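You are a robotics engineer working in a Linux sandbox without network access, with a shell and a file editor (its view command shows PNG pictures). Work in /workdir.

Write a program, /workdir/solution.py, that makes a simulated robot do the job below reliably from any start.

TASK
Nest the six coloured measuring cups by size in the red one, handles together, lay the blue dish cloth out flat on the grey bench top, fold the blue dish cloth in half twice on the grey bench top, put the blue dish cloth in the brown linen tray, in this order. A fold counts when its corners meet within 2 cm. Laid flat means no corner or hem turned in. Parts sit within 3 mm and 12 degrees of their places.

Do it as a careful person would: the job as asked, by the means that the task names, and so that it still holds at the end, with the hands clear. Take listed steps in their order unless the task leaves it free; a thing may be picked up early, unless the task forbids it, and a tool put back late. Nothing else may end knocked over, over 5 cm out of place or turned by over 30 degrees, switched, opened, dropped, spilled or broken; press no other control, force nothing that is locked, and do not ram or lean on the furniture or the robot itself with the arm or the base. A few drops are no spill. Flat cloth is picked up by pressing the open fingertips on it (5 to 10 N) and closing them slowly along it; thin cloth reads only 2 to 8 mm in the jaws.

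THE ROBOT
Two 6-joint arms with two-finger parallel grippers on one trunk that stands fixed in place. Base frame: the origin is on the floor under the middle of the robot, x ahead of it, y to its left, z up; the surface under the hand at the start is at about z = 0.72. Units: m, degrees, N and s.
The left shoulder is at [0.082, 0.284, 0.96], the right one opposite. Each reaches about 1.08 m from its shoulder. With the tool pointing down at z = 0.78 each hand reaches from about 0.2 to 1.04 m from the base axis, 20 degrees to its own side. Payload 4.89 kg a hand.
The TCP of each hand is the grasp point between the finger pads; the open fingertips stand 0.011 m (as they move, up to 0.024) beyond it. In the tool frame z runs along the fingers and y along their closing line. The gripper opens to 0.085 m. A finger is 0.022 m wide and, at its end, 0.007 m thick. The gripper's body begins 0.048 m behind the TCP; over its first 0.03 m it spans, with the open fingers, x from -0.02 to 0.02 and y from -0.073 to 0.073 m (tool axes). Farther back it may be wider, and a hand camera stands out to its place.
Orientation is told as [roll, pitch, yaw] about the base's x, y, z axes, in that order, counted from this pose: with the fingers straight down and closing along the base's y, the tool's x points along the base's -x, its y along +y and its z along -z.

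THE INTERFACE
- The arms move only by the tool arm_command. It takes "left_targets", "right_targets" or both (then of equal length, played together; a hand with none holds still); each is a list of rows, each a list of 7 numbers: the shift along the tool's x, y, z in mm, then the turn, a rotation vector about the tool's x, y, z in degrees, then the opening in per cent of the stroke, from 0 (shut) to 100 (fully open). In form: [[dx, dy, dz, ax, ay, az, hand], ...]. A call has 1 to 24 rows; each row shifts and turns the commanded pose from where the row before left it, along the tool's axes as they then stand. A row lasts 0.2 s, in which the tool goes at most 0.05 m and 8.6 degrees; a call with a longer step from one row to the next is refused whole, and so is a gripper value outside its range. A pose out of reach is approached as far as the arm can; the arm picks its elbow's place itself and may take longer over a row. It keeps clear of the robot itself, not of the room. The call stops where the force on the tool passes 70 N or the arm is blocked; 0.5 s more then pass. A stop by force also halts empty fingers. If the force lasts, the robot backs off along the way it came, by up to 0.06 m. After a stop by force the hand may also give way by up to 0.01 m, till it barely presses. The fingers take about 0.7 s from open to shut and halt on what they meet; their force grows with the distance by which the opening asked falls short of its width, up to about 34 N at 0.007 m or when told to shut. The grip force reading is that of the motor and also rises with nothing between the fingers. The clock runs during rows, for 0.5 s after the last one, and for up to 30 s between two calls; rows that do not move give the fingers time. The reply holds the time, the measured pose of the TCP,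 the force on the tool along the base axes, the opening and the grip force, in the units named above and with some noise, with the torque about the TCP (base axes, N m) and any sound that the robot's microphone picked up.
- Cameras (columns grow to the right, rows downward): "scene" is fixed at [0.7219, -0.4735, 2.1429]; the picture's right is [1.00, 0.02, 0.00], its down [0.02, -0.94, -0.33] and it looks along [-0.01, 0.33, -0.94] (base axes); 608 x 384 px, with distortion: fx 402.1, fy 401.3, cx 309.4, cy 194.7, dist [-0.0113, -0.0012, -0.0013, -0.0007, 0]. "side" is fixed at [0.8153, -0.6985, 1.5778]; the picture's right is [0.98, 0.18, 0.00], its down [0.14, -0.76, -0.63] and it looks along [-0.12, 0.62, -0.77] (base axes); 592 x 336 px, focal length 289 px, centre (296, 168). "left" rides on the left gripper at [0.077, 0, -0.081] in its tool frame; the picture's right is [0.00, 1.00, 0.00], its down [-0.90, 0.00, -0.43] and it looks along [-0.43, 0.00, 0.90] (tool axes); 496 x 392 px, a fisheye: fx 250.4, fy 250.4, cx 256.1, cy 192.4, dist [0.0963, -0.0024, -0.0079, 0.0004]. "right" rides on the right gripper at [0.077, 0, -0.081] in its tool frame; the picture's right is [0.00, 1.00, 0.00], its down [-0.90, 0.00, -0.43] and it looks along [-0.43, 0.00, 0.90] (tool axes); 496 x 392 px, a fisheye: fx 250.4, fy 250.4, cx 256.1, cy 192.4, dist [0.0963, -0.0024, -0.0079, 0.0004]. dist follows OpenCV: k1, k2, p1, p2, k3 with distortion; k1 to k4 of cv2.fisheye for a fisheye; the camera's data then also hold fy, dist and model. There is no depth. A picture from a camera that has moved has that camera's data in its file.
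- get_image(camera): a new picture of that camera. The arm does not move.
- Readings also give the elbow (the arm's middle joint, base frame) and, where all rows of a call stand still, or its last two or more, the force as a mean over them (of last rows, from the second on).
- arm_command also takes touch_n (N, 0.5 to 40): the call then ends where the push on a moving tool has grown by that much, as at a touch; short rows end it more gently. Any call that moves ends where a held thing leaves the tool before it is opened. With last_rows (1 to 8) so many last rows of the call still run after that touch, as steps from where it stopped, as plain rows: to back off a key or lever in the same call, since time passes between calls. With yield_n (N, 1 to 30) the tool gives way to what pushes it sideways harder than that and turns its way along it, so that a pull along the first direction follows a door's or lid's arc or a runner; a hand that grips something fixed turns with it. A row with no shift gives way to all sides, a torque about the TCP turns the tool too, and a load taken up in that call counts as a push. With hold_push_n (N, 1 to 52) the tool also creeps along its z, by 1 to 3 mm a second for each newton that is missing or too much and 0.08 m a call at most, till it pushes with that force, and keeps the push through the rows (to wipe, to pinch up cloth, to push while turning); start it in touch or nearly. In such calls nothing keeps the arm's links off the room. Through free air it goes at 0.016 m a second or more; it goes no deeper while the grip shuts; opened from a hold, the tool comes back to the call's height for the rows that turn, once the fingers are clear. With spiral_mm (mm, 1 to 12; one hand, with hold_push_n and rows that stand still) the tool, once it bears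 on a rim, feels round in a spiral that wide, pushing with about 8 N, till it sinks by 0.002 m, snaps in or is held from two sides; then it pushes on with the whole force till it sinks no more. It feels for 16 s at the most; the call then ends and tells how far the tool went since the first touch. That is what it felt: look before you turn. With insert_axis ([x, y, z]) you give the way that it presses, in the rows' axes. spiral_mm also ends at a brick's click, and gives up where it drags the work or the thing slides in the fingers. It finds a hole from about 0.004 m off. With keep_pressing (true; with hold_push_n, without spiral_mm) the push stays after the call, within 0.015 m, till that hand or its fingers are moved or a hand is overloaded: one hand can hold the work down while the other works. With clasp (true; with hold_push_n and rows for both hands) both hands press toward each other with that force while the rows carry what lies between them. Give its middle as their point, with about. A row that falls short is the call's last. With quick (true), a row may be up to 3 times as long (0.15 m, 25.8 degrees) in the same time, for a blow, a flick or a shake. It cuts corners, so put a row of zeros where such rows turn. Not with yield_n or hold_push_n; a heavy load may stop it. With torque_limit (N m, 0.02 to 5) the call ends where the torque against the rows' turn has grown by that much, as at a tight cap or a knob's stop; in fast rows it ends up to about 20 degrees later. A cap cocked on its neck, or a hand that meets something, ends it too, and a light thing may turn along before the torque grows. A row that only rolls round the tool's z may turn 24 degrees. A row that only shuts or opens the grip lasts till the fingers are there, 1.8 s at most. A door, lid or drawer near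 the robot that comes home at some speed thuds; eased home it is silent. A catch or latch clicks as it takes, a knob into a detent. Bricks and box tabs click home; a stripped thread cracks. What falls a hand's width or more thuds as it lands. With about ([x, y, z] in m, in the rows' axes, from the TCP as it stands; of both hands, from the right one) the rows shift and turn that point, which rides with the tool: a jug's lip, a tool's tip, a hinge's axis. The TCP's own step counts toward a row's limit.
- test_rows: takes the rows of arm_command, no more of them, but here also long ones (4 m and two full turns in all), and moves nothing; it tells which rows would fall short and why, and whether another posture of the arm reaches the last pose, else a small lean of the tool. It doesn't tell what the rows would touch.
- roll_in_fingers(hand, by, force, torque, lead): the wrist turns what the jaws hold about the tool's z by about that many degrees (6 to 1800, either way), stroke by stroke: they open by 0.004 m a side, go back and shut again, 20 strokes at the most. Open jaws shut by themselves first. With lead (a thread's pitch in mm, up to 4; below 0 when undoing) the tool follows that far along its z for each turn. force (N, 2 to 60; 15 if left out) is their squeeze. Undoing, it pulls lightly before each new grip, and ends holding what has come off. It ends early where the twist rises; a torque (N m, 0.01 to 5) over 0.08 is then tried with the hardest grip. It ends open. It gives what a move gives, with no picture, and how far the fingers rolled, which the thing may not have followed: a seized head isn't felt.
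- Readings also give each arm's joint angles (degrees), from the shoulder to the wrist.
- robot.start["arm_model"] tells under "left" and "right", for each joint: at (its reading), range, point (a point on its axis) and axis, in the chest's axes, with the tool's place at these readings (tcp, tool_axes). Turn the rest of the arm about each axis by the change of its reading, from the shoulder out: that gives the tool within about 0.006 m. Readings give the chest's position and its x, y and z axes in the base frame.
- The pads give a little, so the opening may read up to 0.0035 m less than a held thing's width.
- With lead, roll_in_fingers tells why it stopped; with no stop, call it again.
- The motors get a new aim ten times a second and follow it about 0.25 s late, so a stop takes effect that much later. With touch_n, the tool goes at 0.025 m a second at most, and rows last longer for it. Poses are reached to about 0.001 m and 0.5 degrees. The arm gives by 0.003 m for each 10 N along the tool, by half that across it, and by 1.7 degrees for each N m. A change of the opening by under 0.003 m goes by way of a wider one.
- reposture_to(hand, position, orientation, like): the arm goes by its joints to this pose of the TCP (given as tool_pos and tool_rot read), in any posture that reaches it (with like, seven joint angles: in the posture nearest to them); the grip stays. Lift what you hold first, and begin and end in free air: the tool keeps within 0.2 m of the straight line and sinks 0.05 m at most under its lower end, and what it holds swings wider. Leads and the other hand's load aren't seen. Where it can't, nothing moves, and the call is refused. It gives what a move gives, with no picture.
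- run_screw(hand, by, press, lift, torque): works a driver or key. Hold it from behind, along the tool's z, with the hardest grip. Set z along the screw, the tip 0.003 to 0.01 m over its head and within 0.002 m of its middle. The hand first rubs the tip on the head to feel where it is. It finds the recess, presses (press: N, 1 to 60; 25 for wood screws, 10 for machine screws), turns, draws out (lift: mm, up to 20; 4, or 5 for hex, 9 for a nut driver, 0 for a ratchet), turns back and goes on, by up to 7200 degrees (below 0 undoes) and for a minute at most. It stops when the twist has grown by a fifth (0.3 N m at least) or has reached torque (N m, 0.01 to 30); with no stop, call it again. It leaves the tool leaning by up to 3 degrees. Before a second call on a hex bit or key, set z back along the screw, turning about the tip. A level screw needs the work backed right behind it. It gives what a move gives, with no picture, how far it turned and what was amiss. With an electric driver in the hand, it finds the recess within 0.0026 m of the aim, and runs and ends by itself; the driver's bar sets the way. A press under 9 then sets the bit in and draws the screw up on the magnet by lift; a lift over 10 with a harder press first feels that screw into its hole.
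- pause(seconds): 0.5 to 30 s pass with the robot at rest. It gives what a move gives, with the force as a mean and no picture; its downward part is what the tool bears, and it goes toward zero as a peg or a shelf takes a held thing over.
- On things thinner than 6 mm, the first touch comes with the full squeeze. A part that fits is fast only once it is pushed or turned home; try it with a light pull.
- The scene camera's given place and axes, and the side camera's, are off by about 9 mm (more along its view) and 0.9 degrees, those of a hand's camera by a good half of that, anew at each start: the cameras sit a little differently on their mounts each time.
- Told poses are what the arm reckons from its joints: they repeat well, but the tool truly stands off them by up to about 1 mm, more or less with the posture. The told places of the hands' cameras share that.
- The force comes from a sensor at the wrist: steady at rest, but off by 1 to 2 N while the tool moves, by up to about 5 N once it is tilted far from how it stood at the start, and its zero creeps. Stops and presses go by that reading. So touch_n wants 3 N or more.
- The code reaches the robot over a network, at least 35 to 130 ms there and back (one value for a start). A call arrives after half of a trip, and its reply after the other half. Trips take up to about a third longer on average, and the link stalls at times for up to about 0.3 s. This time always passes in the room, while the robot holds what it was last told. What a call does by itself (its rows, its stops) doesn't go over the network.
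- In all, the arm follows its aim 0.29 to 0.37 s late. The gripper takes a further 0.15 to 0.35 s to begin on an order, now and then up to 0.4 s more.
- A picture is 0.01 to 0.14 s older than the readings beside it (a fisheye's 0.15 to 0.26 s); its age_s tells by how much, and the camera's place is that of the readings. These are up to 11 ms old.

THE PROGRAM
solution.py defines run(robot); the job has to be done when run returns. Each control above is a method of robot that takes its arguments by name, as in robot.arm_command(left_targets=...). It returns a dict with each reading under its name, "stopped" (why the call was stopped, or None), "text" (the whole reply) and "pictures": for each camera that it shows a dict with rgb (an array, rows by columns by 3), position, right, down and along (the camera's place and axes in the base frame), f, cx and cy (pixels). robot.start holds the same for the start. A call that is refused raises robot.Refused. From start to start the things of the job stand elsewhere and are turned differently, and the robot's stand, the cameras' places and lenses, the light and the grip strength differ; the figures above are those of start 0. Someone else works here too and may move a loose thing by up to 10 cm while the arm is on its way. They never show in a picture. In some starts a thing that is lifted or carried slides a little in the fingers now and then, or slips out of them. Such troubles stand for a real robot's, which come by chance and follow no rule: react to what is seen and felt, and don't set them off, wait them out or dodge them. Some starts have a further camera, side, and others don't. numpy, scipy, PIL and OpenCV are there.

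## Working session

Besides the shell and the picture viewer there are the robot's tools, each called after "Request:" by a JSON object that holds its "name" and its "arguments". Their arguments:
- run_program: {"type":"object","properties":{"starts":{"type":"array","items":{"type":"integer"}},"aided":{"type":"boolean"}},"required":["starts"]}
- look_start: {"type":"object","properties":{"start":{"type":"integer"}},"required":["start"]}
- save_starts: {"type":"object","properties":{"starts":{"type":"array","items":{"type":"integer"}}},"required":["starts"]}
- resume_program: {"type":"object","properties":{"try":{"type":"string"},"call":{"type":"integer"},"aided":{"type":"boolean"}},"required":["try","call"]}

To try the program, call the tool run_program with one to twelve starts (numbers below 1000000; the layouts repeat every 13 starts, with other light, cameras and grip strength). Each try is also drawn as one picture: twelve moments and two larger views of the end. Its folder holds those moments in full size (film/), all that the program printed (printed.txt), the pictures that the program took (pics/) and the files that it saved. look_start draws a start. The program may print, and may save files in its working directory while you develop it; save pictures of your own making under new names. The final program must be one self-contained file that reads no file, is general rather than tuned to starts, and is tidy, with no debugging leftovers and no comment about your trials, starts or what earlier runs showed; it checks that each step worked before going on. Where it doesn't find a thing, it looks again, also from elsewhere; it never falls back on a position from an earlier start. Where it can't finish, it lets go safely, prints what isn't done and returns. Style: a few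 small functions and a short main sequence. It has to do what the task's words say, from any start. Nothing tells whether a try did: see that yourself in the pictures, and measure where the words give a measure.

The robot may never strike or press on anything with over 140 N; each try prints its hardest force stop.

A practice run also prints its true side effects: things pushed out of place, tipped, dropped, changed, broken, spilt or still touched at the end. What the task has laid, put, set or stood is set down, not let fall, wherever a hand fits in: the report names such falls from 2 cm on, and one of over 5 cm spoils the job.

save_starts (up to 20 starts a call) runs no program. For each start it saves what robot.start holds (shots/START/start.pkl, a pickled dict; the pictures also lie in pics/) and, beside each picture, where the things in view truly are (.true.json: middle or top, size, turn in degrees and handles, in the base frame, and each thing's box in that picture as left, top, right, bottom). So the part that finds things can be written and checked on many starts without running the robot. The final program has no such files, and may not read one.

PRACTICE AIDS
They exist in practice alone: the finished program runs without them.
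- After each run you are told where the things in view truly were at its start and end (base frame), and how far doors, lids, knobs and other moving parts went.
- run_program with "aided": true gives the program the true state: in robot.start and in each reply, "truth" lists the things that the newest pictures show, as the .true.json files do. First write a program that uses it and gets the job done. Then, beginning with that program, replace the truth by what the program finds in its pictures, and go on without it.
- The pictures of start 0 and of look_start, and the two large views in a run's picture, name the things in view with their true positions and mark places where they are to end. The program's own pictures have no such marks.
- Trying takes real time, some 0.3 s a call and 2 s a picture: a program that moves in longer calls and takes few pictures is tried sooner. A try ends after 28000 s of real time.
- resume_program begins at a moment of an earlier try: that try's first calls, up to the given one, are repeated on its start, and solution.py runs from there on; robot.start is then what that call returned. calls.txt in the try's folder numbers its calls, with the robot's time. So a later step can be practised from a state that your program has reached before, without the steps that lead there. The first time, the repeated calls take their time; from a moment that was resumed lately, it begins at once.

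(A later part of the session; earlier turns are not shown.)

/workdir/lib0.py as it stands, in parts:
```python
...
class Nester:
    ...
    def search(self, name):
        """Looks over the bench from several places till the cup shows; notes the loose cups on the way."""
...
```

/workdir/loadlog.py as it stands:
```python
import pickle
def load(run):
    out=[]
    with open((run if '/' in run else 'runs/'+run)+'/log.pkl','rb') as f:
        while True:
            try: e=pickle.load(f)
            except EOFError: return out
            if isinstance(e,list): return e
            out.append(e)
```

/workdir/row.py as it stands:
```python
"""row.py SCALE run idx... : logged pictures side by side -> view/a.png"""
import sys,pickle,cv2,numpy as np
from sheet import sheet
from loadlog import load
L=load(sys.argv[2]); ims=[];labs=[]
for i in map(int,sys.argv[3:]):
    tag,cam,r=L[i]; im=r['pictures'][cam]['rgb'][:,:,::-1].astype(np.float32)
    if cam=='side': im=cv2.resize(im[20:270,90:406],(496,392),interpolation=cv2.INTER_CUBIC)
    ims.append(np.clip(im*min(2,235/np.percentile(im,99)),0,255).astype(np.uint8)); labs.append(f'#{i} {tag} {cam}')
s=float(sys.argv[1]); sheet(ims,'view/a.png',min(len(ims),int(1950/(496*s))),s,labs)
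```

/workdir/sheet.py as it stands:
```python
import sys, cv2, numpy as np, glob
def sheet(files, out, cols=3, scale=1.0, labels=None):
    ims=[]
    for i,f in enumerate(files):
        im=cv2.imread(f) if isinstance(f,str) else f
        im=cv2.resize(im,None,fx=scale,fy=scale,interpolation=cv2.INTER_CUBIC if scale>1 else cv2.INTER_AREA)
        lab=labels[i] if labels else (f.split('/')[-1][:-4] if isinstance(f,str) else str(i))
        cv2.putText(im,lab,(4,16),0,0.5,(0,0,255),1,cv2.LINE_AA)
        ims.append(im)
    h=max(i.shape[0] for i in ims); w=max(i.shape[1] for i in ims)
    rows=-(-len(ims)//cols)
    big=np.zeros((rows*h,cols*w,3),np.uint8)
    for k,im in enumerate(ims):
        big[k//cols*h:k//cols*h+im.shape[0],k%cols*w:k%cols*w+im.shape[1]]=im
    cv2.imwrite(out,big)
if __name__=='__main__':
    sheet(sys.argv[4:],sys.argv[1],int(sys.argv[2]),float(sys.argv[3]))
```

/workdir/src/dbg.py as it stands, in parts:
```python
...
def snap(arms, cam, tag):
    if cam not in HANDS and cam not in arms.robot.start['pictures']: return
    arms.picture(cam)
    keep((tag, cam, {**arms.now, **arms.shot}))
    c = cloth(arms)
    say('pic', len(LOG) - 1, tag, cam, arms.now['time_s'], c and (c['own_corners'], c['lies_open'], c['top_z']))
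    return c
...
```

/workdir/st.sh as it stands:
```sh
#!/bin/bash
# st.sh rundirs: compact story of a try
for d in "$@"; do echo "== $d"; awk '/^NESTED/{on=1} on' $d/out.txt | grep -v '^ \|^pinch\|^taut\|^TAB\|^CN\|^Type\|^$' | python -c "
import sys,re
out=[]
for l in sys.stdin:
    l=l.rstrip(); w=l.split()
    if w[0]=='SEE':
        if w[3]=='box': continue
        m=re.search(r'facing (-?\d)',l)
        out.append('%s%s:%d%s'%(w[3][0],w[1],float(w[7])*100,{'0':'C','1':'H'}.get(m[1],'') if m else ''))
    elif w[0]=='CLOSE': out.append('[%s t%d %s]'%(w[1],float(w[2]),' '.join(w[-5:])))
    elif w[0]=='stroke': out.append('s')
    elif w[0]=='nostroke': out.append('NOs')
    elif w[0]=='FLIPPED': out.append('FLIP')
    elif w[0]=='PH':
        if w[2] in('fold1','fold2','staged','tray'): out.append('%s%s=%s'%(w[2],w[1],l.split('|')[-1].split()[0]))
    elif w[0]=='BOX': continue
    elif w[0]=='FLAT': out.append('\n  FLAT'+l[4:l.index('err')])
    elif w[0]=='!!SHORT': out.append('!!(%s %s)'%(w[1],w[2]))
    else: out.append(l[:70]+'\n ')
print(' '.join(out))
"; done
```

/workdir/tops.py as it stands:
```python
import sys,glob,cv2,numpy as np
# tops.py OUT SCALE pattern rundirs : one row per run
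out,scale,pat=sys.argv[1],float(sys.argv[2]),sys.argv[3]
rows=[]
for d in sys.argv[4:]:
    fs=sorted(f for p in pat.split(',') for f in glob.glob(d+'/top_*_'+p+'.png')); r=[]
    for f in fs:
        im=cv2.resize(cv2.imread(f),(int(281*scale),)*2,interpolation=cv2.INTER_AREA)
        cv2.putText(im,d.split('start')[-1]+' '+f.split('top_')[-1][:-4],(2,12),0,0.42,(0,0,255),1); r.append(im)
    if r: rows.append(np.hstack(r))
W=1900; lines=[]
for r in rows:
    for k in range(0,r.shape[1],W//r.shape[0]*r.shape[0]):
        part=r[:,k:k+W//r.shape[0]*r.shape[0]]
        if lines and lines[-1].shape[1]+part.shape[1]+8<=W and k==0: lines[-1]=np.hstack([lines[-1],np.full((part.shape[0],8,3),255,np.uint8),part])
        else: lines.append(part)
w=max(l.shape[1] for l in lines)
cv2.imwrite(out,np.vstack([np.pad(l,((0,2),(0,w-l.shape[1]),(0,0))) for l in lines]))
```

View /workdir/view/a.png

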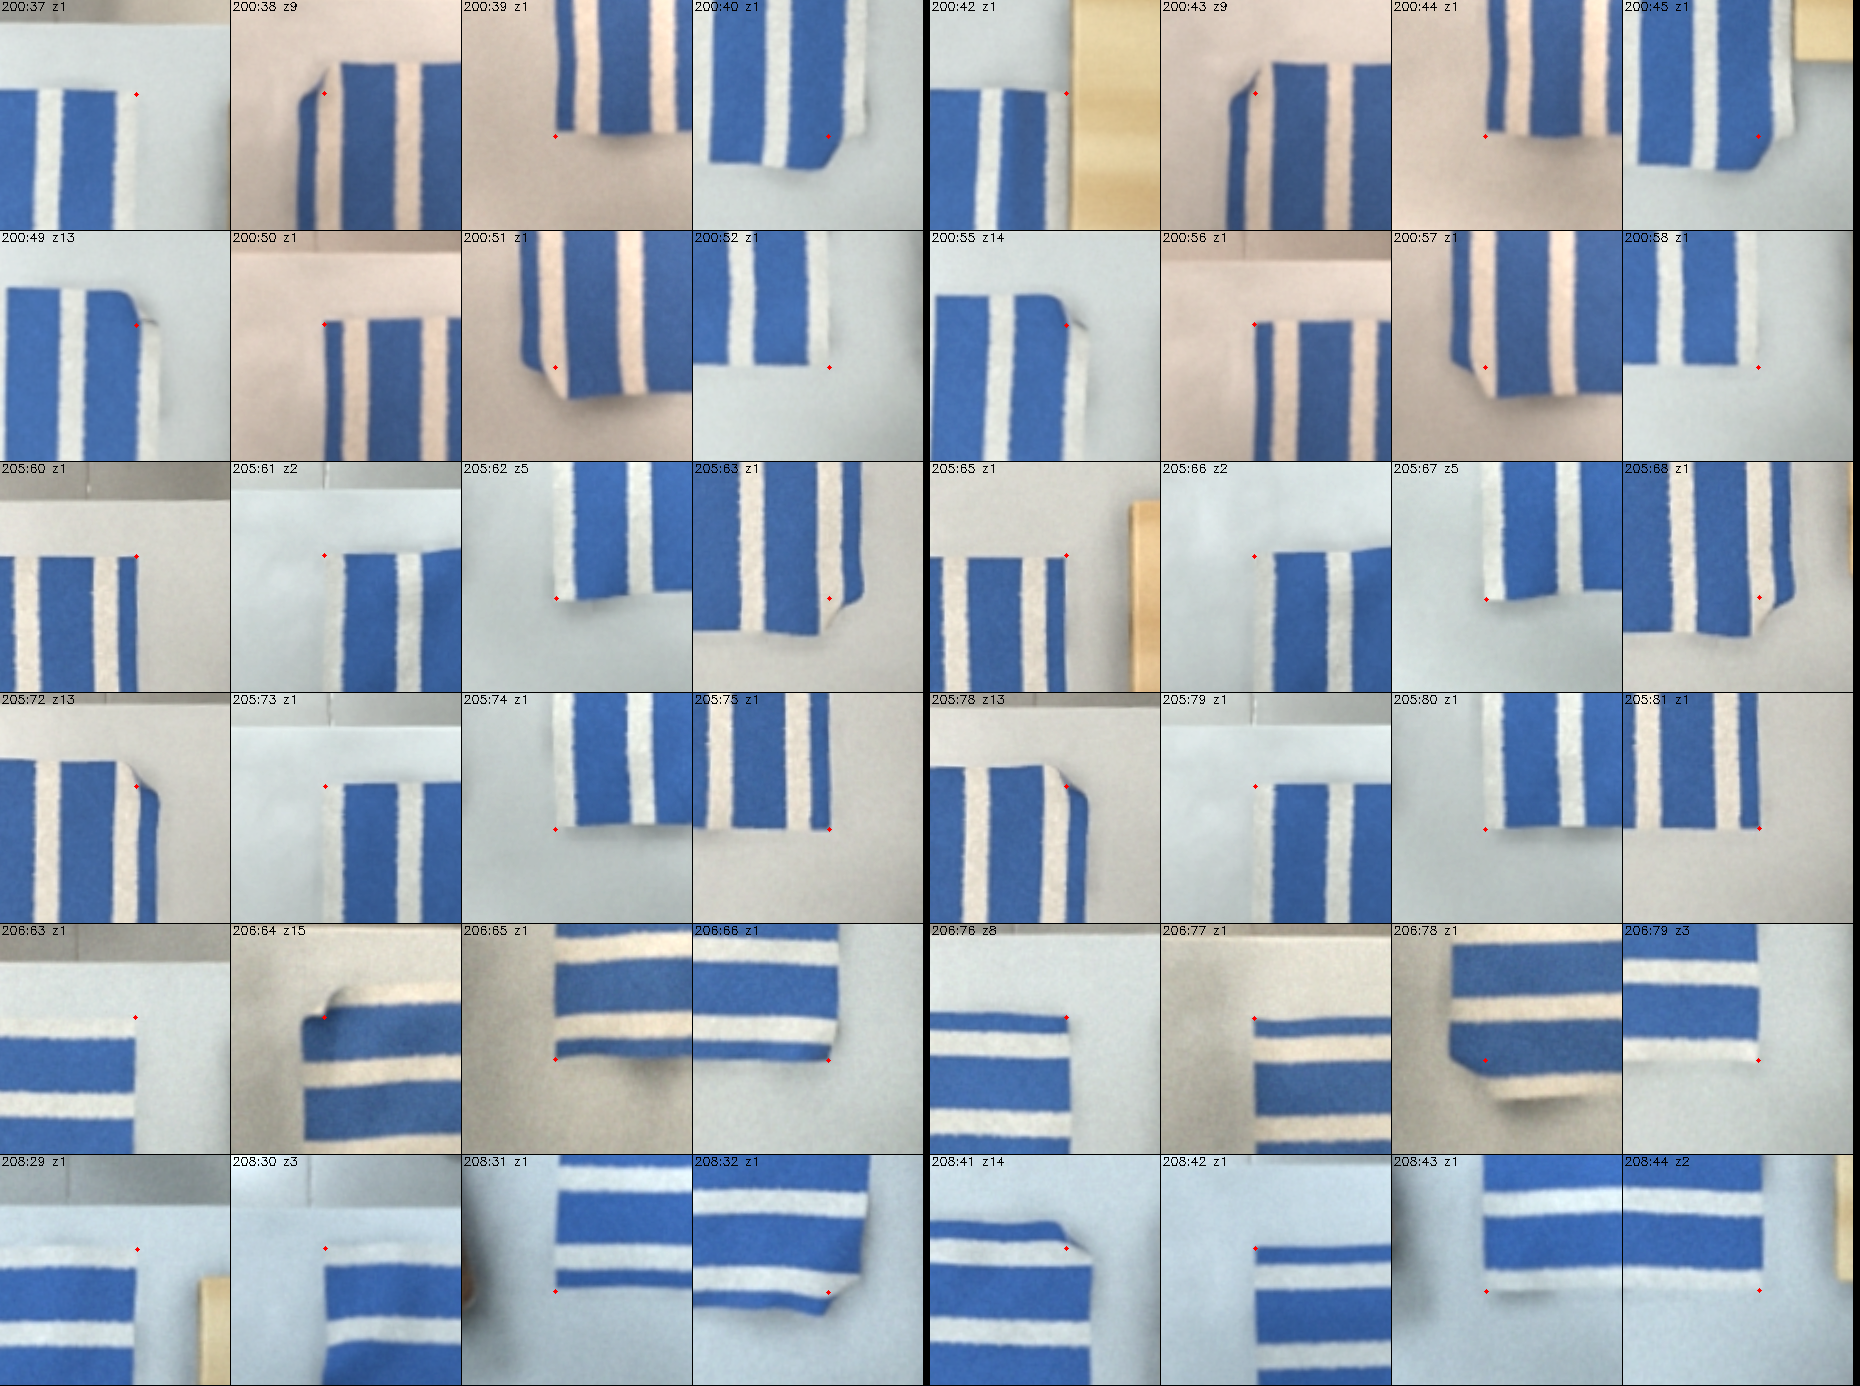

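```bash
cd /workdir && grep -n 'stroke\|SHORT' runs/046_start208/out.txt | head -8; grep -n 'stroke' runs/046_start20[057]/out.txt | tail -22 | cut -c12-; grep -n 'held thing' runs/046_start2*/calls.txt | cut -c1-200 | head -20; sed -n '170,185p' runs/046_start208/calls.txt | cut -c1-200
```

```text
72:stroke left [0.886, 0.117] -139 0.055 0.0564 294.4
80:stroke left [0.589, 0.125] -45 0.085 0.086 393.1
89:stroke left [0.722, 0.122] -90 0.07 0.0704 489.0
90:stroke left [0.654, 0.114] -90 0.085 0.0865 498.5
91:stroke left [0.591, 0.108] -45 0.085 0.086 510.5
92:stroke left [0.598, 0.106] 0 0.085 0.086 520.8
93:stroke left [0.886, 0.106] -180 0.085 0.086 530.6
94:stroke left [0.587, 0.097] -90 0.085 0.086 541.6
art205/out.txt:81:stroke left [0.673, 0.096] -45 0.085 0.0851 311.7
art205/out.txt:82:stroke left [0.663, 0.083] -1 0.085 0.0864 323.8
art205/out.txt:83:stroke left [0.962, 0.08] 179 0.055 0.0557 333.7
art205/out.txt:84:stroke left [0.661, 0.015] -1 0.085 0.0861 343.6
art205/out.txt:85:nostroke [0.9593, 0.0123, 0.721]
art205/out.txt:86:stroke left [0.659, -0.052] -1 0.085 0.0861 353.0
art205/out.txt:87:nostroke [0.9577, -0.0552, 0.721]
art205/out.txt:88:stroke right [0.659, -0.12] -1 0.085 0.0851 366.4
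art205/out.txt:89:stroke right [0.959, -0.123] 179 0.085 0.0861 377.5
art205/out.txt:90:stroke right [0.658, -0.187] -1 0.085 0.0861 387.4
art205/out.txt:91:stroke right [0.946, -0.189] 89 0.085 0.0861 398.4
art205/out.txt:92:stroke right [0.942, -0.19] 179 0.085 0.0856 409.5
art205/out.txt:93:stroke right [0.94, -0.194] 134 0.085 0.0861 420.2
art205/out.txt:94:stroke right [0.675, -0.215] 89 0.085 0.0856 430.3
art205/out.txt:115:stroke left [0.896, 0.097] -134 0.085 0.0851 669.1
art205/out.txt:123:stroke left [0.579, 0.098] -47 0.07 0.0712 763.1
art205/out.txt:132:stroke left [0.603, 0.079] 0 0.085 0.0864 870.7
art205/out.txt:146:    stroke_out(rig, bench, fault)
art205/out.txt:148:  File "solution.py", line 1664, in stroke_out
art207/out.txt:77:stroke left [0.496, 0.123] -47 0.085 0.0863 297.2
art207/out.txt:114:stroke left [0.479, 0.11] 0 0.07 0.0703 591.5
art207/out.txt:115:stroke left [0.798, 0.11] -180 0.085 0.0861 601.7
170 353.3 s get_image
171 356.8 s arm_command
172 358.5 s arm_command
173 362.3 s arm_command
174 363.7 s arm_command
175 367.0 s arm_command
176 367.1 s get_image
177 370.4 s arm_command
178 370.5 s get_image
179 373.6 s arm_command
180 373.7 s get_image
181 376.0 s arm_command
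182 376.1 s get_image
183 379.6 s arm_command
184 379.7 s get_image
185 380.8 s arm_command
```

```bash
cd /workdir && python tops.py view/a.png 0.62 'p,open,box' runs/046_start203 runs/046_start208 runs/046_start207 runs/046_start209; grep '^CN\|^TAB\|^PH\|SPOILT' runs/046_start203/out.txt | cut -c1-190 | head -24
```

```text
CN #36 near [0.489 0.13 ] yaw -2.9 fit 0.99 err [[1, 1]] [ 0.486 -0.206] yaw 0.1 fit 0.99 err [[0, 0]]
CN #38 near [0.417 0.124] yaw -0.8 fit 0.98 err [[2, 1]] [ 0.419 -0.211] yaw 0.7 fit 0.99 err [[0, 0]]
TAB #39 shut  L1 s  28 off   0 side   9 z  38 | L4 s  25 off   1 side  13 z  36 | [1.9, 1.9]
PH #40 bit1   -322  -19  37 | -314   -4  22 | 324 [1.9, 1.9] 0.758 326.1
CN #42 far [0.74  0.129] yaw 1.6 fit 0.99 err [[-3, -1]] [ 0.743 -0.2  ] yaw 0.6 fit 0.98 err [[4, -3]]
PH #43 laid1   -12  -11  32 |   -5    2  21 | 35 [1.9, 1.9] 0.753 335.5
CN #45 laid [0.742 0.13 ] yaw -0.3 fit 0.99 err [[-3, -1]] [ 0.742 -0.2  ] yaw 4.1 fit 0.95 err [[3, -2]]
PH #45 fold1   -66    1   3 |  -61   -6   0 | 66 [39.7, 40.0] 0.732 347.9
CN #47 near [ 0.421 -0.126] yaw 6.6 fit 0.93 err [[-2, -3]]
CN #48 near [ 0.419 -0.127] yaw 4.2 fit 0.93 err [[-2, -4]]
CN #49 near [ 0.418 -0.127] yaw 3.1 fit 0.95 err [[-2, -3]]
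TAB #50 shut  L3 s  24 off   1 side   4 z  37 | L4 s  -2 off -13 side  54 z  21 | [2.5, 1.9]
PH #51 bit2    161   28   4 |  162  -38   1 | -158  -22  37 | -167   33  21 | 337 [2.5, 1.9] 0.761 406.6
CN #52 far None
SPOILT the far corners don't show 410.9
CN #62 near [0.485 0.128] yaw -1.1 fit 0.99 err [[1, 1]] [ 0.486 -0.208] yaw 0.6 fit 0.99 err [[0, 0]]
CN #64 near [0.418 0.124] yaw 0.0 fit 0.99 err [[2, 1]] [ 0.42 -0.21] yaw 0.7 fit 0.99 err [[1, 1]]
TAB #65 shut  L1 s  29 off   1 side   8 z  39 | L4 s  28 off   0 side  11 z  38 | [1.9, 1.9]
PH #66 bit1   -321  -19  38 | -319    4  37 | 323 [1.9, 1.9] 0.759 537.3
CN #68 far [0.738 0.128] yaw 0.2 fit 1.00 err [[-2, 0]] [ 0.74  -0.203] yaw 2.5 fit 0.98 err [[1, 1]]
PH #69 laid1   -11  -11  33 |   -5    7  32 | 36 [1.9, 1.9] 0.754 546.8
CN #71 laid [0.739 0.129] yaw -0.1 fit 0.99 err [[-2, 0]] [ 0.741 -0.203] yaw 2.9 fit 0.97 err [[2, 0]]
PH #71 fold1   -65    0   4 |  -63   -3   5 | 65 [40.3, 40.3] 0.73 559.5
CN #73 near [ 0.422 -0.125] yaw 6.0 fit 0.96 err [[-2, -2]]
```

View /workdir/view/a.png

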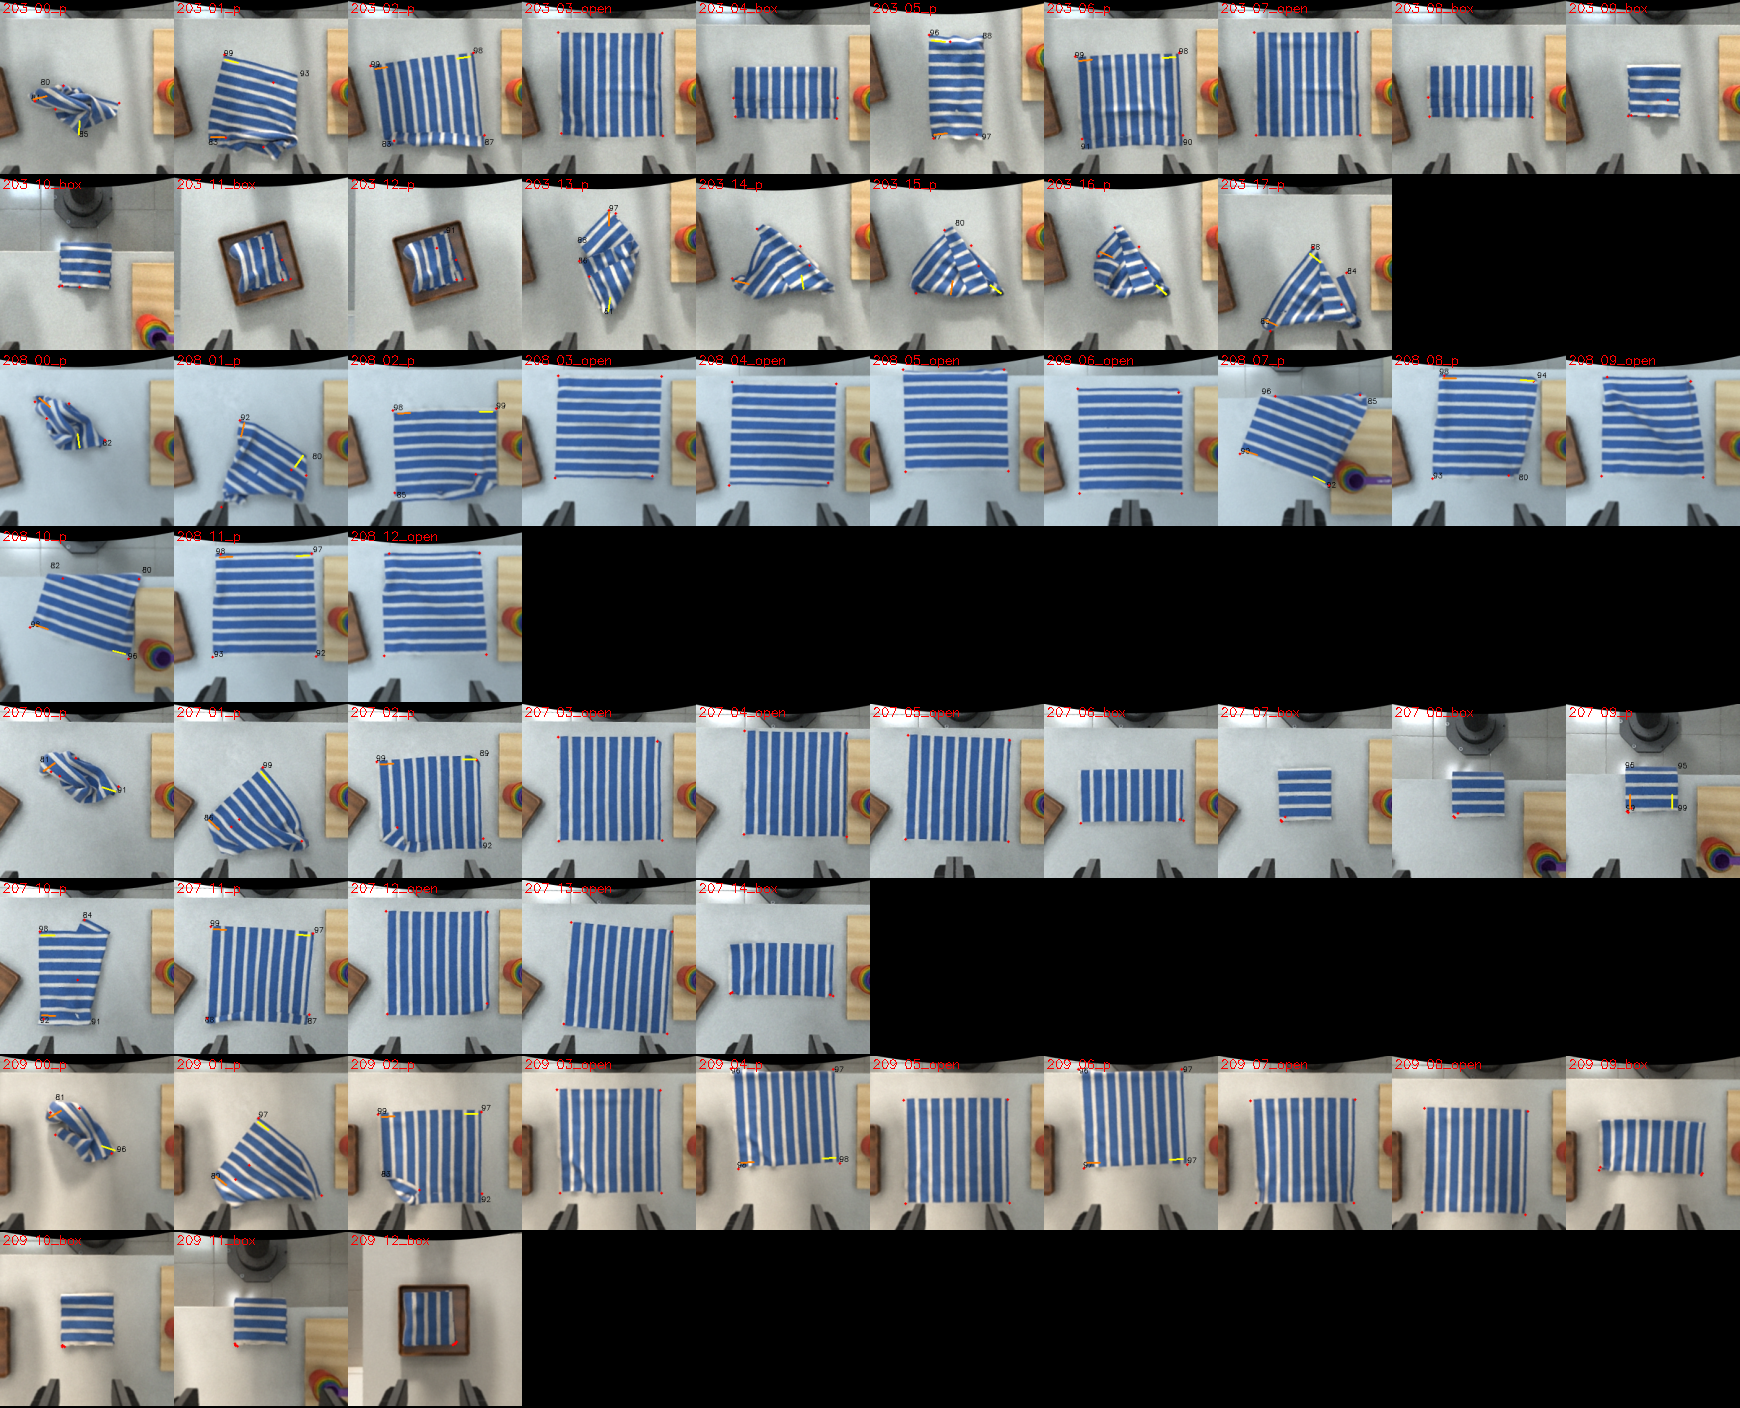

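```bash
cd /workdir && python row.py 0.78 runs/046_start203 39 40 43 44 45 65 66 69 70 71; for s in 201 202 206 207 209 210 211; do echo == $s; grep '^TAB\|^PH' runs/046_start$s/out.txt | grep 'L1 s\|laid1\|fold1' | cut -c1-110; done; grep '^CN\|SPOILT' runs/046_start20[59]/out.txt | cut -c14-150 | head -19
```

```text
== 201
TAB #41 shut  L1 s  25 off   2 side  12 z  36 | L4 s  26 off   1 side  11 z  37 | [2.0, 2.0]
PH #45 laid1    -8   -8  29 |   -9   10  32 | 34 [2.0, 2.0] 0.753 372.5
PH #47 fold1     0   -1   2 |    0    2   4 | 4 [40.0, 40.4] 0.73 385.5
== 202
TAB #45 shut  L1 s  26 off   1 side  11 z  37 | L4 s  25 off   1 side   9 z  36 | [2.0, 2.0]
PH #49 laid1    -3   -4  33 |   -9   10  30 | 33 [1.7, 2.0] 0.754 334.5
PH #51 fold1     2   -3   7 |    0    3   3 | 7 [40.1, 40.5] 0.732 346.8
== 206
TAB #60 shut  L1 s  21 off   0 side  18 z  32 | L4 s  22 off   1 side   5 z  33 | [2.0, 2.0]
TAB #85 shut  L1 s  25 off   1 side  13 z  36 | L4 s  24 off   1 side  13 z  36 | [2.0, 2.0]
TAB #108 shut  L1 s  24 off   1 side   9 z  35 | L4 s  10 off   2 side   3 z  24 | [2.0, 2.0]
PH #112 laid1   -18   -9  37 |  -21   25  18 | 42 [2.0, 2.0] 0.758 918.8
PH #114 fold1     2   -1   6 |  -10   14   2 | 17 [39.6, 40.4] 0.733 931.7
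== 207
TAB #47 shut  L1 s  10 off   2 side   0 z  23 | L4 s  26 off   1 side  13 z  37 | [2.1, 1.7]
PH #51 laid1   -17  -20  19 |   -8    4  21 | 32 [2.1, 1.7] 0.752 373.6
PH #53 fold1    -3  -12   1 |    0    0   2 | 12 [40.3, 40.7] 0.735 386.3
TAB #83 shut  L1 s  16 off   2 side   5 z  28 | L4 s   8 off   1 side  13 z  22 | [2.1, 2.3]
PH #87 laid1   -14  -15  23 |  -15    6  11 | 30 [2.1, 2.3] 0.753 680.5
PH #89 fold1    -5  -11   2 |   -5    5  18 | 19 [40.3, 40.3] 0.743 693.8
== 209
TAB #75 shut  L1 s  30 off   1 side   8 z  40 | L4 s   6 off   1 side  14 z  20 | [1.9, 2.7]
PH #79 laid1    -5  -11  36 |  -19    7  16 | 37 [1.9, 2.7] 0.757 620.3
PH #81 fold1     6   -4   0 |  -10    4  15 | 18 [40.3, 40.3] 0.739 632.6
== 210
TAB #36 shut  L1 s  25 off   1 side  15 z  35 | L4 s  24 off   1 side  11 z  36 | [1.9, 1.9]
PH #40 laid1    -9   -4  29 |  -10    4  28 | 30 [1.9, 1.9] 0.752 303.9
PH #42 fold1     2    2   2 |    0   -2   1 | 3 [40.0, 40.0] 0.731 316.1
== 211
TAB #43 shut  L1 s  22 off   2 side  13 z  34 | L4 s  24 off   1 side  12 z  35 | [1.9, 1.9]
PH #47 laid1   -10   -4  31 |  -12    5  31 | 33 [1.9, 1.9] 0.752 452.0
PH #49 fold1     2    3   1 |    2   -1   1 | 3 [40.8, 40.8] 0.733 464.5
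t205/out.txt:CN #50 near [0.568 0.104] yaw -0.0 fit 0.99 err [[0, -1]] [ 0.571 -0.229] yaw -0.5 fit 0.98 err [[-2, 1]]
t205/out.txt:CN #52 near [0.524 0.108] yaw 0.7 fit 0.98 err [[1, -1]] [ 0.523 -0.222] yaw -2.1 fit 0.98 err [[0, 1]]
t205/out.txt:CN #54 near [0.523 0.108] yaw 1.1 fit 0.98 err [[2, 0]] [ 0.521 -0.222] yaw -2.2 fit 0.98 err [[1, 0]]
t205/out.txt:CN #56 near [0.53  0.109] yaw 1.5 fit 0.96 err [[6, 0]] [ 0.519 -0.222] yaw -2.4 fit 0.97 err [[1, 0]]
t205/out.txt:SPOILT the cloth can't be brought over the bench's edge 592.0
t209/out.txt:CN #37 near [0.491 0.099] yaw -2.3 fit 0.98 err [[-2, 0]] [ 0.491 -0.236] yaw 1.0 fit 0.99 err [[0, -1]]
t209/out.txt:CN #39 near [0.421 0.099] yaw -0.9 fit 0.99 err [[1, 0]] [ 0.419 -0.235] yaw 1.0 fit 0.99 err [[-2, 0]]
t209/out.txt:CN #41 near [0.421 0.098] yaw 0.4 fit 0.98 err [[2, 1]] [ 0.419 -0.236] yaw 1.2 fit 0.99 err [[-1, -1]]
t209/out.txt:CN #43 near [0.429 0.098] yaw 1.2 fit 0.98 err [[3, 2]] [ 0.418 -0.236] yaw 2.4 fit 0.99 err [[-2, -1]]
t209/out.txt:SPOILT the cloth can't be brought over the bench's edge 349.9
t209/out.txt:CN #51 near [0.521 0.097] yaw -0.7 fit 0.99 err [[-2, 0]] [ 0.522 -0.239] yaw 0.9 fit 0.99 err [[-2, 0]]
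t209/out.txt:CN #53 near [0.42  0.097] yaw 0.9 fit 0.98 err [[0, 0]] [ 0.421 -0.236] yaw 1.3 fit 0.99 err [[-2, 0]]
t209/out.txt:CN #55 near [0.42 0.1 ] yaw 0.8 fit 0.98 err [[0, 1]] [ 0.42  -0.235] yaw 1.3 fit 0.99 err [[-2, 0]]
t209/out.txt:CN #57 near [0.427 0.099] yaw 1.2 fit 0.98 err [[5, 1]] [ 0.42  -0.235] yaw 1.7 fit 0.99 err [[-1, 1]]
t209/out.txt:SPOILT the cloth can't be brought over the bench's edge 462.4
t209/out.txt:CN #70 near [0.538 0.092] yaw -1.4 fit 0.99 err [[-2, 0]] [ 0.529 -0.242] yaw -1.0 fit 0.99 err [[-1, 0]]
t209/out.txt:CN #72 near [0.42  0.097] yaw 0.3 fit 0.99 err [[-1, 0]] [ 0.419 -0.236] yaw 0.5 fit 0.99 err [[-3, 1]]
t209/out.txt:CN #74 near [0.42  0.098] yaw 0.4 fit 0.98 err [[0, 0]] [ 0.419 -0.234] yaw 0.3 fit 0.99 err [[-2, 1]]
t209/out.txt:CN #78 far [0.741 0.091] yaw -4.3 fit 0.98 err [[2, 0]] [ 0.731 -0.239] yaw -2.1 fit 0.98 err [[0, 1]]
```

View /workdir/view/a.png

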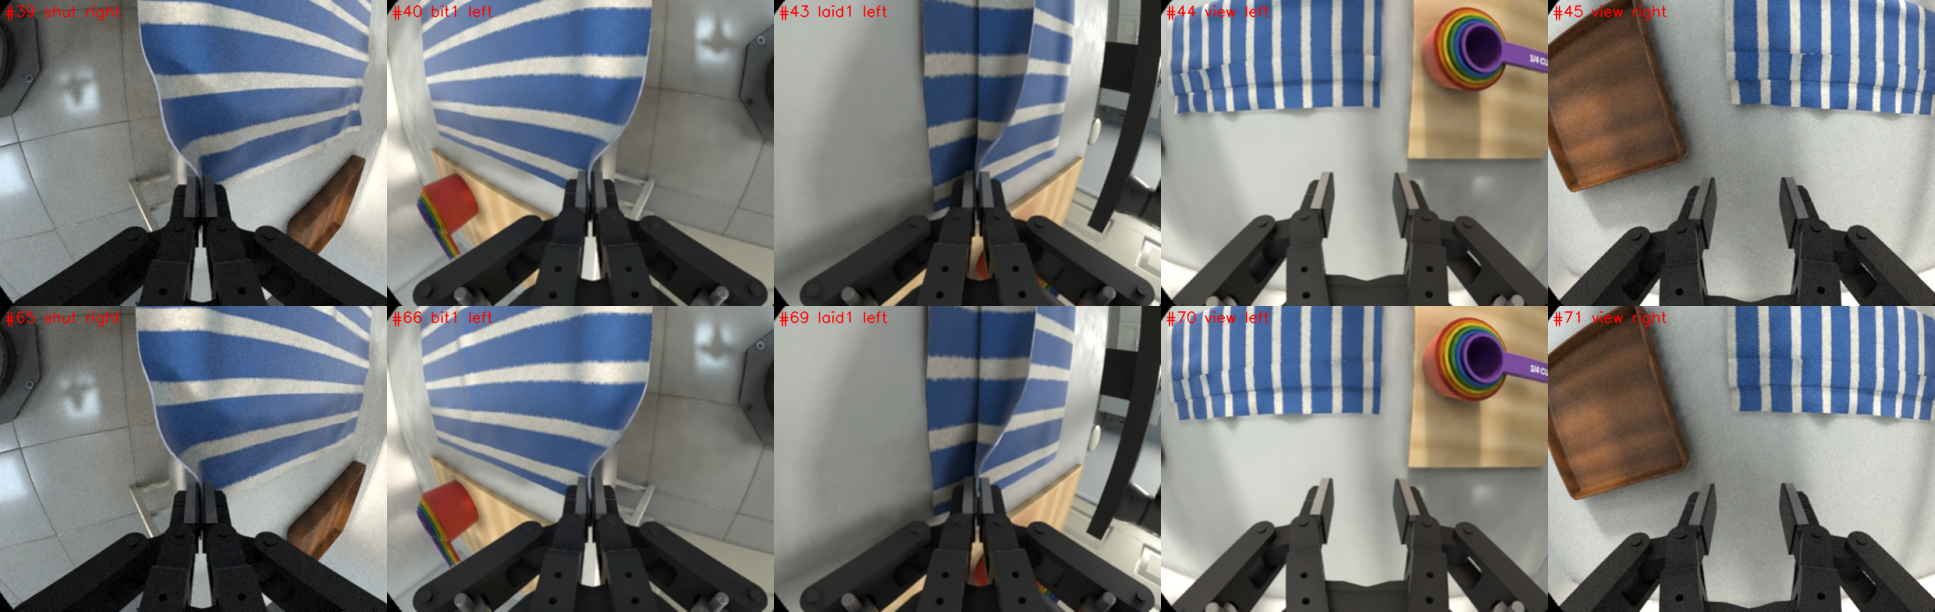

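```bash
cd /workdir && cat > crop.py <<'E'
"""crop.py SCALE x0,y0,x1,y1 run:idx ... -> view/a.png"""
import sys,cv2,numpy as np
from sheet import sheet
from loadlog import load
s=float(sys.argv[1]); x0,y0,x1,y1=map(int,sys.argv[2].split(',')); ims=[];labs=[];C={}
for a in sys.argv[3:]:
    run,idx=a.split(':'); L=C.setdefault(run,None) or load('runs/'+run); C[run]=L
    for i in map(int,idx.split(',')):
        tag,cam,r=L[i]; im=r['pictures'][cam]['rgb'][:,:,::-1].astype(np.float32)
        im=np.clip(im*min(2,235/np.percentile(im,99)),0,255).astype(np.uint8)[y0:y1,x0:x1]
        im=cv2.resize(im,None,fx=s,fy=s,interpolation=cv2.INTER_CUBIC); cv2.putText(im,f'{run[-3:]} #{i} {tag}',(2,12),0,0.45,(0,0,255),1); ims.append(np.pad(im,((0,2),(0,2),(0,0))))
n=max(1,1950//ims[0].shape[1]); n=min(n,len(ims))
while len(ims)%n: ims.append(ims[0]*0)
cv2.imwrite('view/a.png',np.vstack([np.hstack(ims[i:i+n]) for i in range(0,len(ims),n)]))
E
python crop.py 1.6 120,0,400,300 046_start203:43,69 046_start201:45 046_start210:40 && cp view/a.png view/b.png && python crop.py 2.2 0,0,300,160 046_start203:44,70 && python -c "
import cv2,numpy as np
a,b=cv2.imread('view/b.png'),cv2.imread('view/a.png'); cv2.imwrite('view/a.png',np.vstack([a,np.pad(b,((0,0),(0,a.shape[1]-b.shape[1]),(0,0)))]))"
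```

```text
(no output)
```

View /workdir/view/a.png

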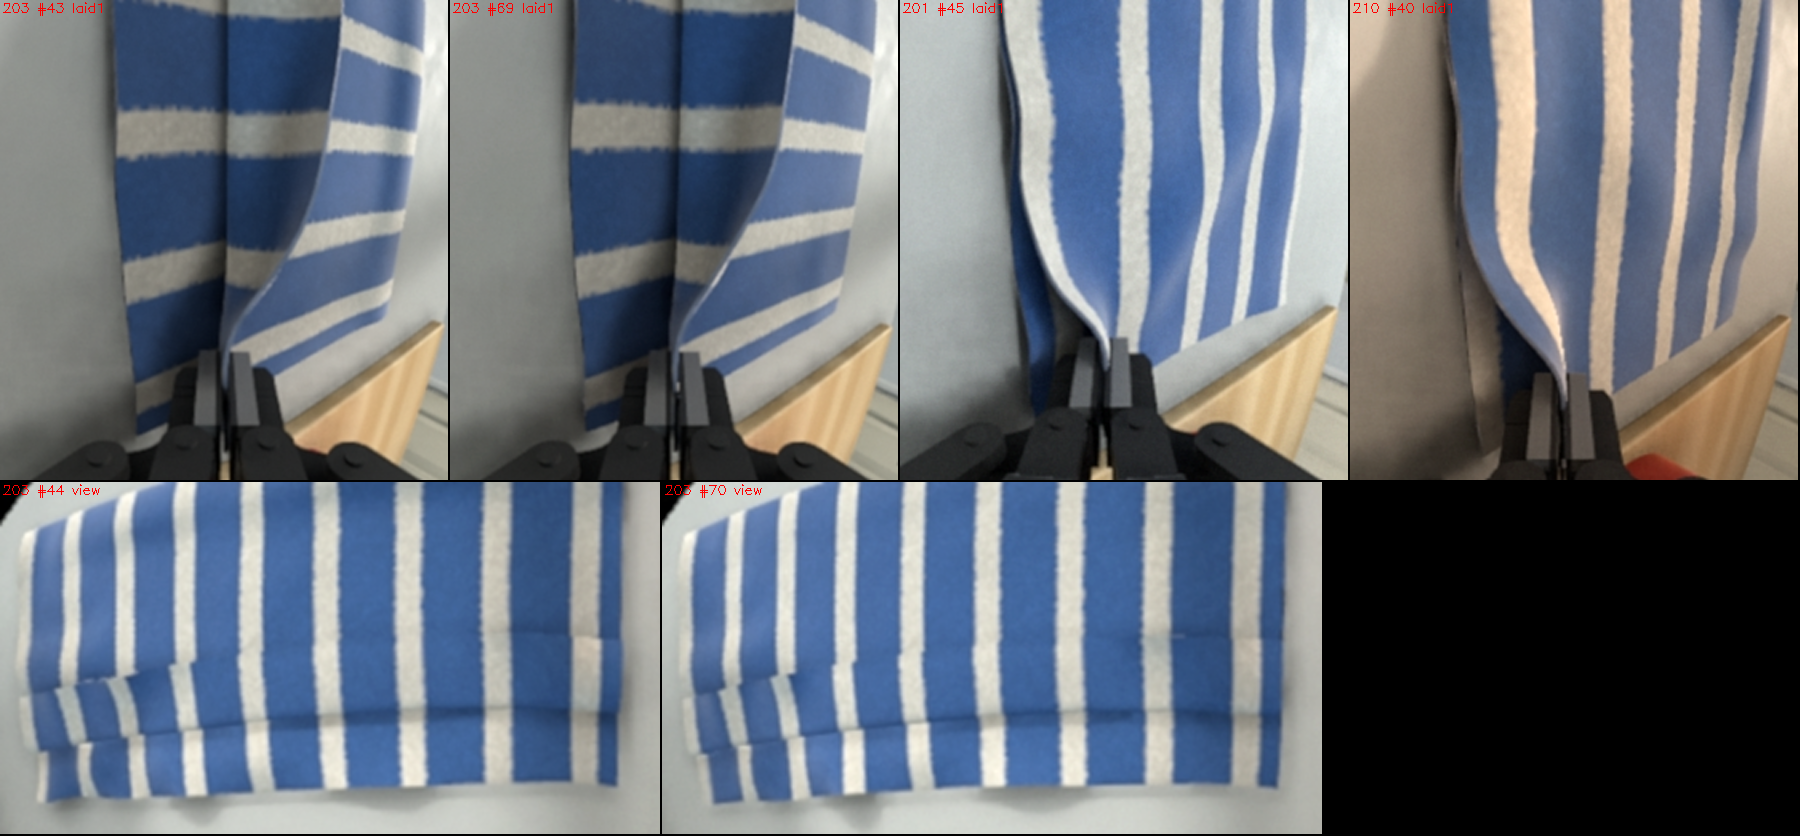

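```bash
cd /workdir
for d in runs/046_start*; do echo -n "${d: -3}: "; grep '^SEE' $d/out.txt | python -c "
import sys,re
prev=None;out=[]
for l in sys.stdin:
    if ' box ' in l: prev=None; continue
    m=re.search(r'(\[\d+, \d+, \d+, \d+\]), [\d.]+\)',l); s=m[1].replace(', ',' ') if m else '?'
    if prev: out.append(prev+'>'+s)
    m=re.search(r'facing 0 yaw (-?\d+).*away (\d)',l); prev=('%s y%s %s'%('AWAY' if m[2]=='1' else 'TOW',m[1],s)) if m else None
print(*out,sep='\n     ')"; done; grep -h '^taut' runs/046_start20[0-3]/out.txt | cut -c1-50 | head -12
```

```text
200: TOW y1 [262 208 296 271]>[320 220 311 274]
     TOW y0 [305 206 281 273]>[320 319 315 300]
     AWAY y0 [320 319 315 300]>[322 320 320 323]
201: TOW y-5 [306 268 267 310]>[335 320 321 326]
     AWAY y-1 [335 320 321 326]>[336 334 335 331]
202: TOW y0 [312 269 330 271]>[330 331 337 329]
203: TOW y7 [268 293 253 336]>[332 328 326 335]
     TOW y1 [266 326 266 335]>[334 336 333 335]
204: 
205: TOW y-1 [257 248 273 326]>[252 257 275 310]
     AWAY y2 [306 334 327 334]>[318 336 334 319]
206: TOW y-26 [285 195 234 81]>[276 296 286 321]
     TOW y0 [335 326 329 337]>[336 318 330 334]
207: TOW y3 [257 281 222 322]>[320 334 335 320]
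     TOW y-3 [262 330 297 331]>[295 325 331 329]
208: TOW y0 [268 267 334 222]>[315 330 334 323]
     AWAY y-20 [308 254 306 310]>[290 335 246 315]
     TOW y-1 [290 335 246 315]>[270 321 328 314]
     AWAY y-18 [268 240 334 264]>[295 333 334 332]
     TOW y0 [295 333 334 332]>[292 330 330 328]
209: TOW y1 [265 201 280 335]>[331 328 333 334]
     AWAY y2 [307 329 326 331]>[334 335 334 336]
     AWAY y2 [310 334 322 334]>[333 315 330 337]
210: TOW y-30 [332 278 273 156]>[337 330 330 331]
211: TOW y-1 [336 252 287 308]>[335 333 331 327]
taut 0.279 None
taut 0.1895 None
taut 0.2389 None
taut 0.2412 None
taut 0.2397 None
taut 0.2113 stopped in row 10 (right hand): the fo
taut 0.2078 stopped in row 4 (right hand): the for
taut 0.2404 None
taut 0.2394 None
taut 0.2287 stopped in row 20 (right hand): the fo
taut 0.2513 stopped in row 4 (right hand): the for
taut 0.2404 None
```

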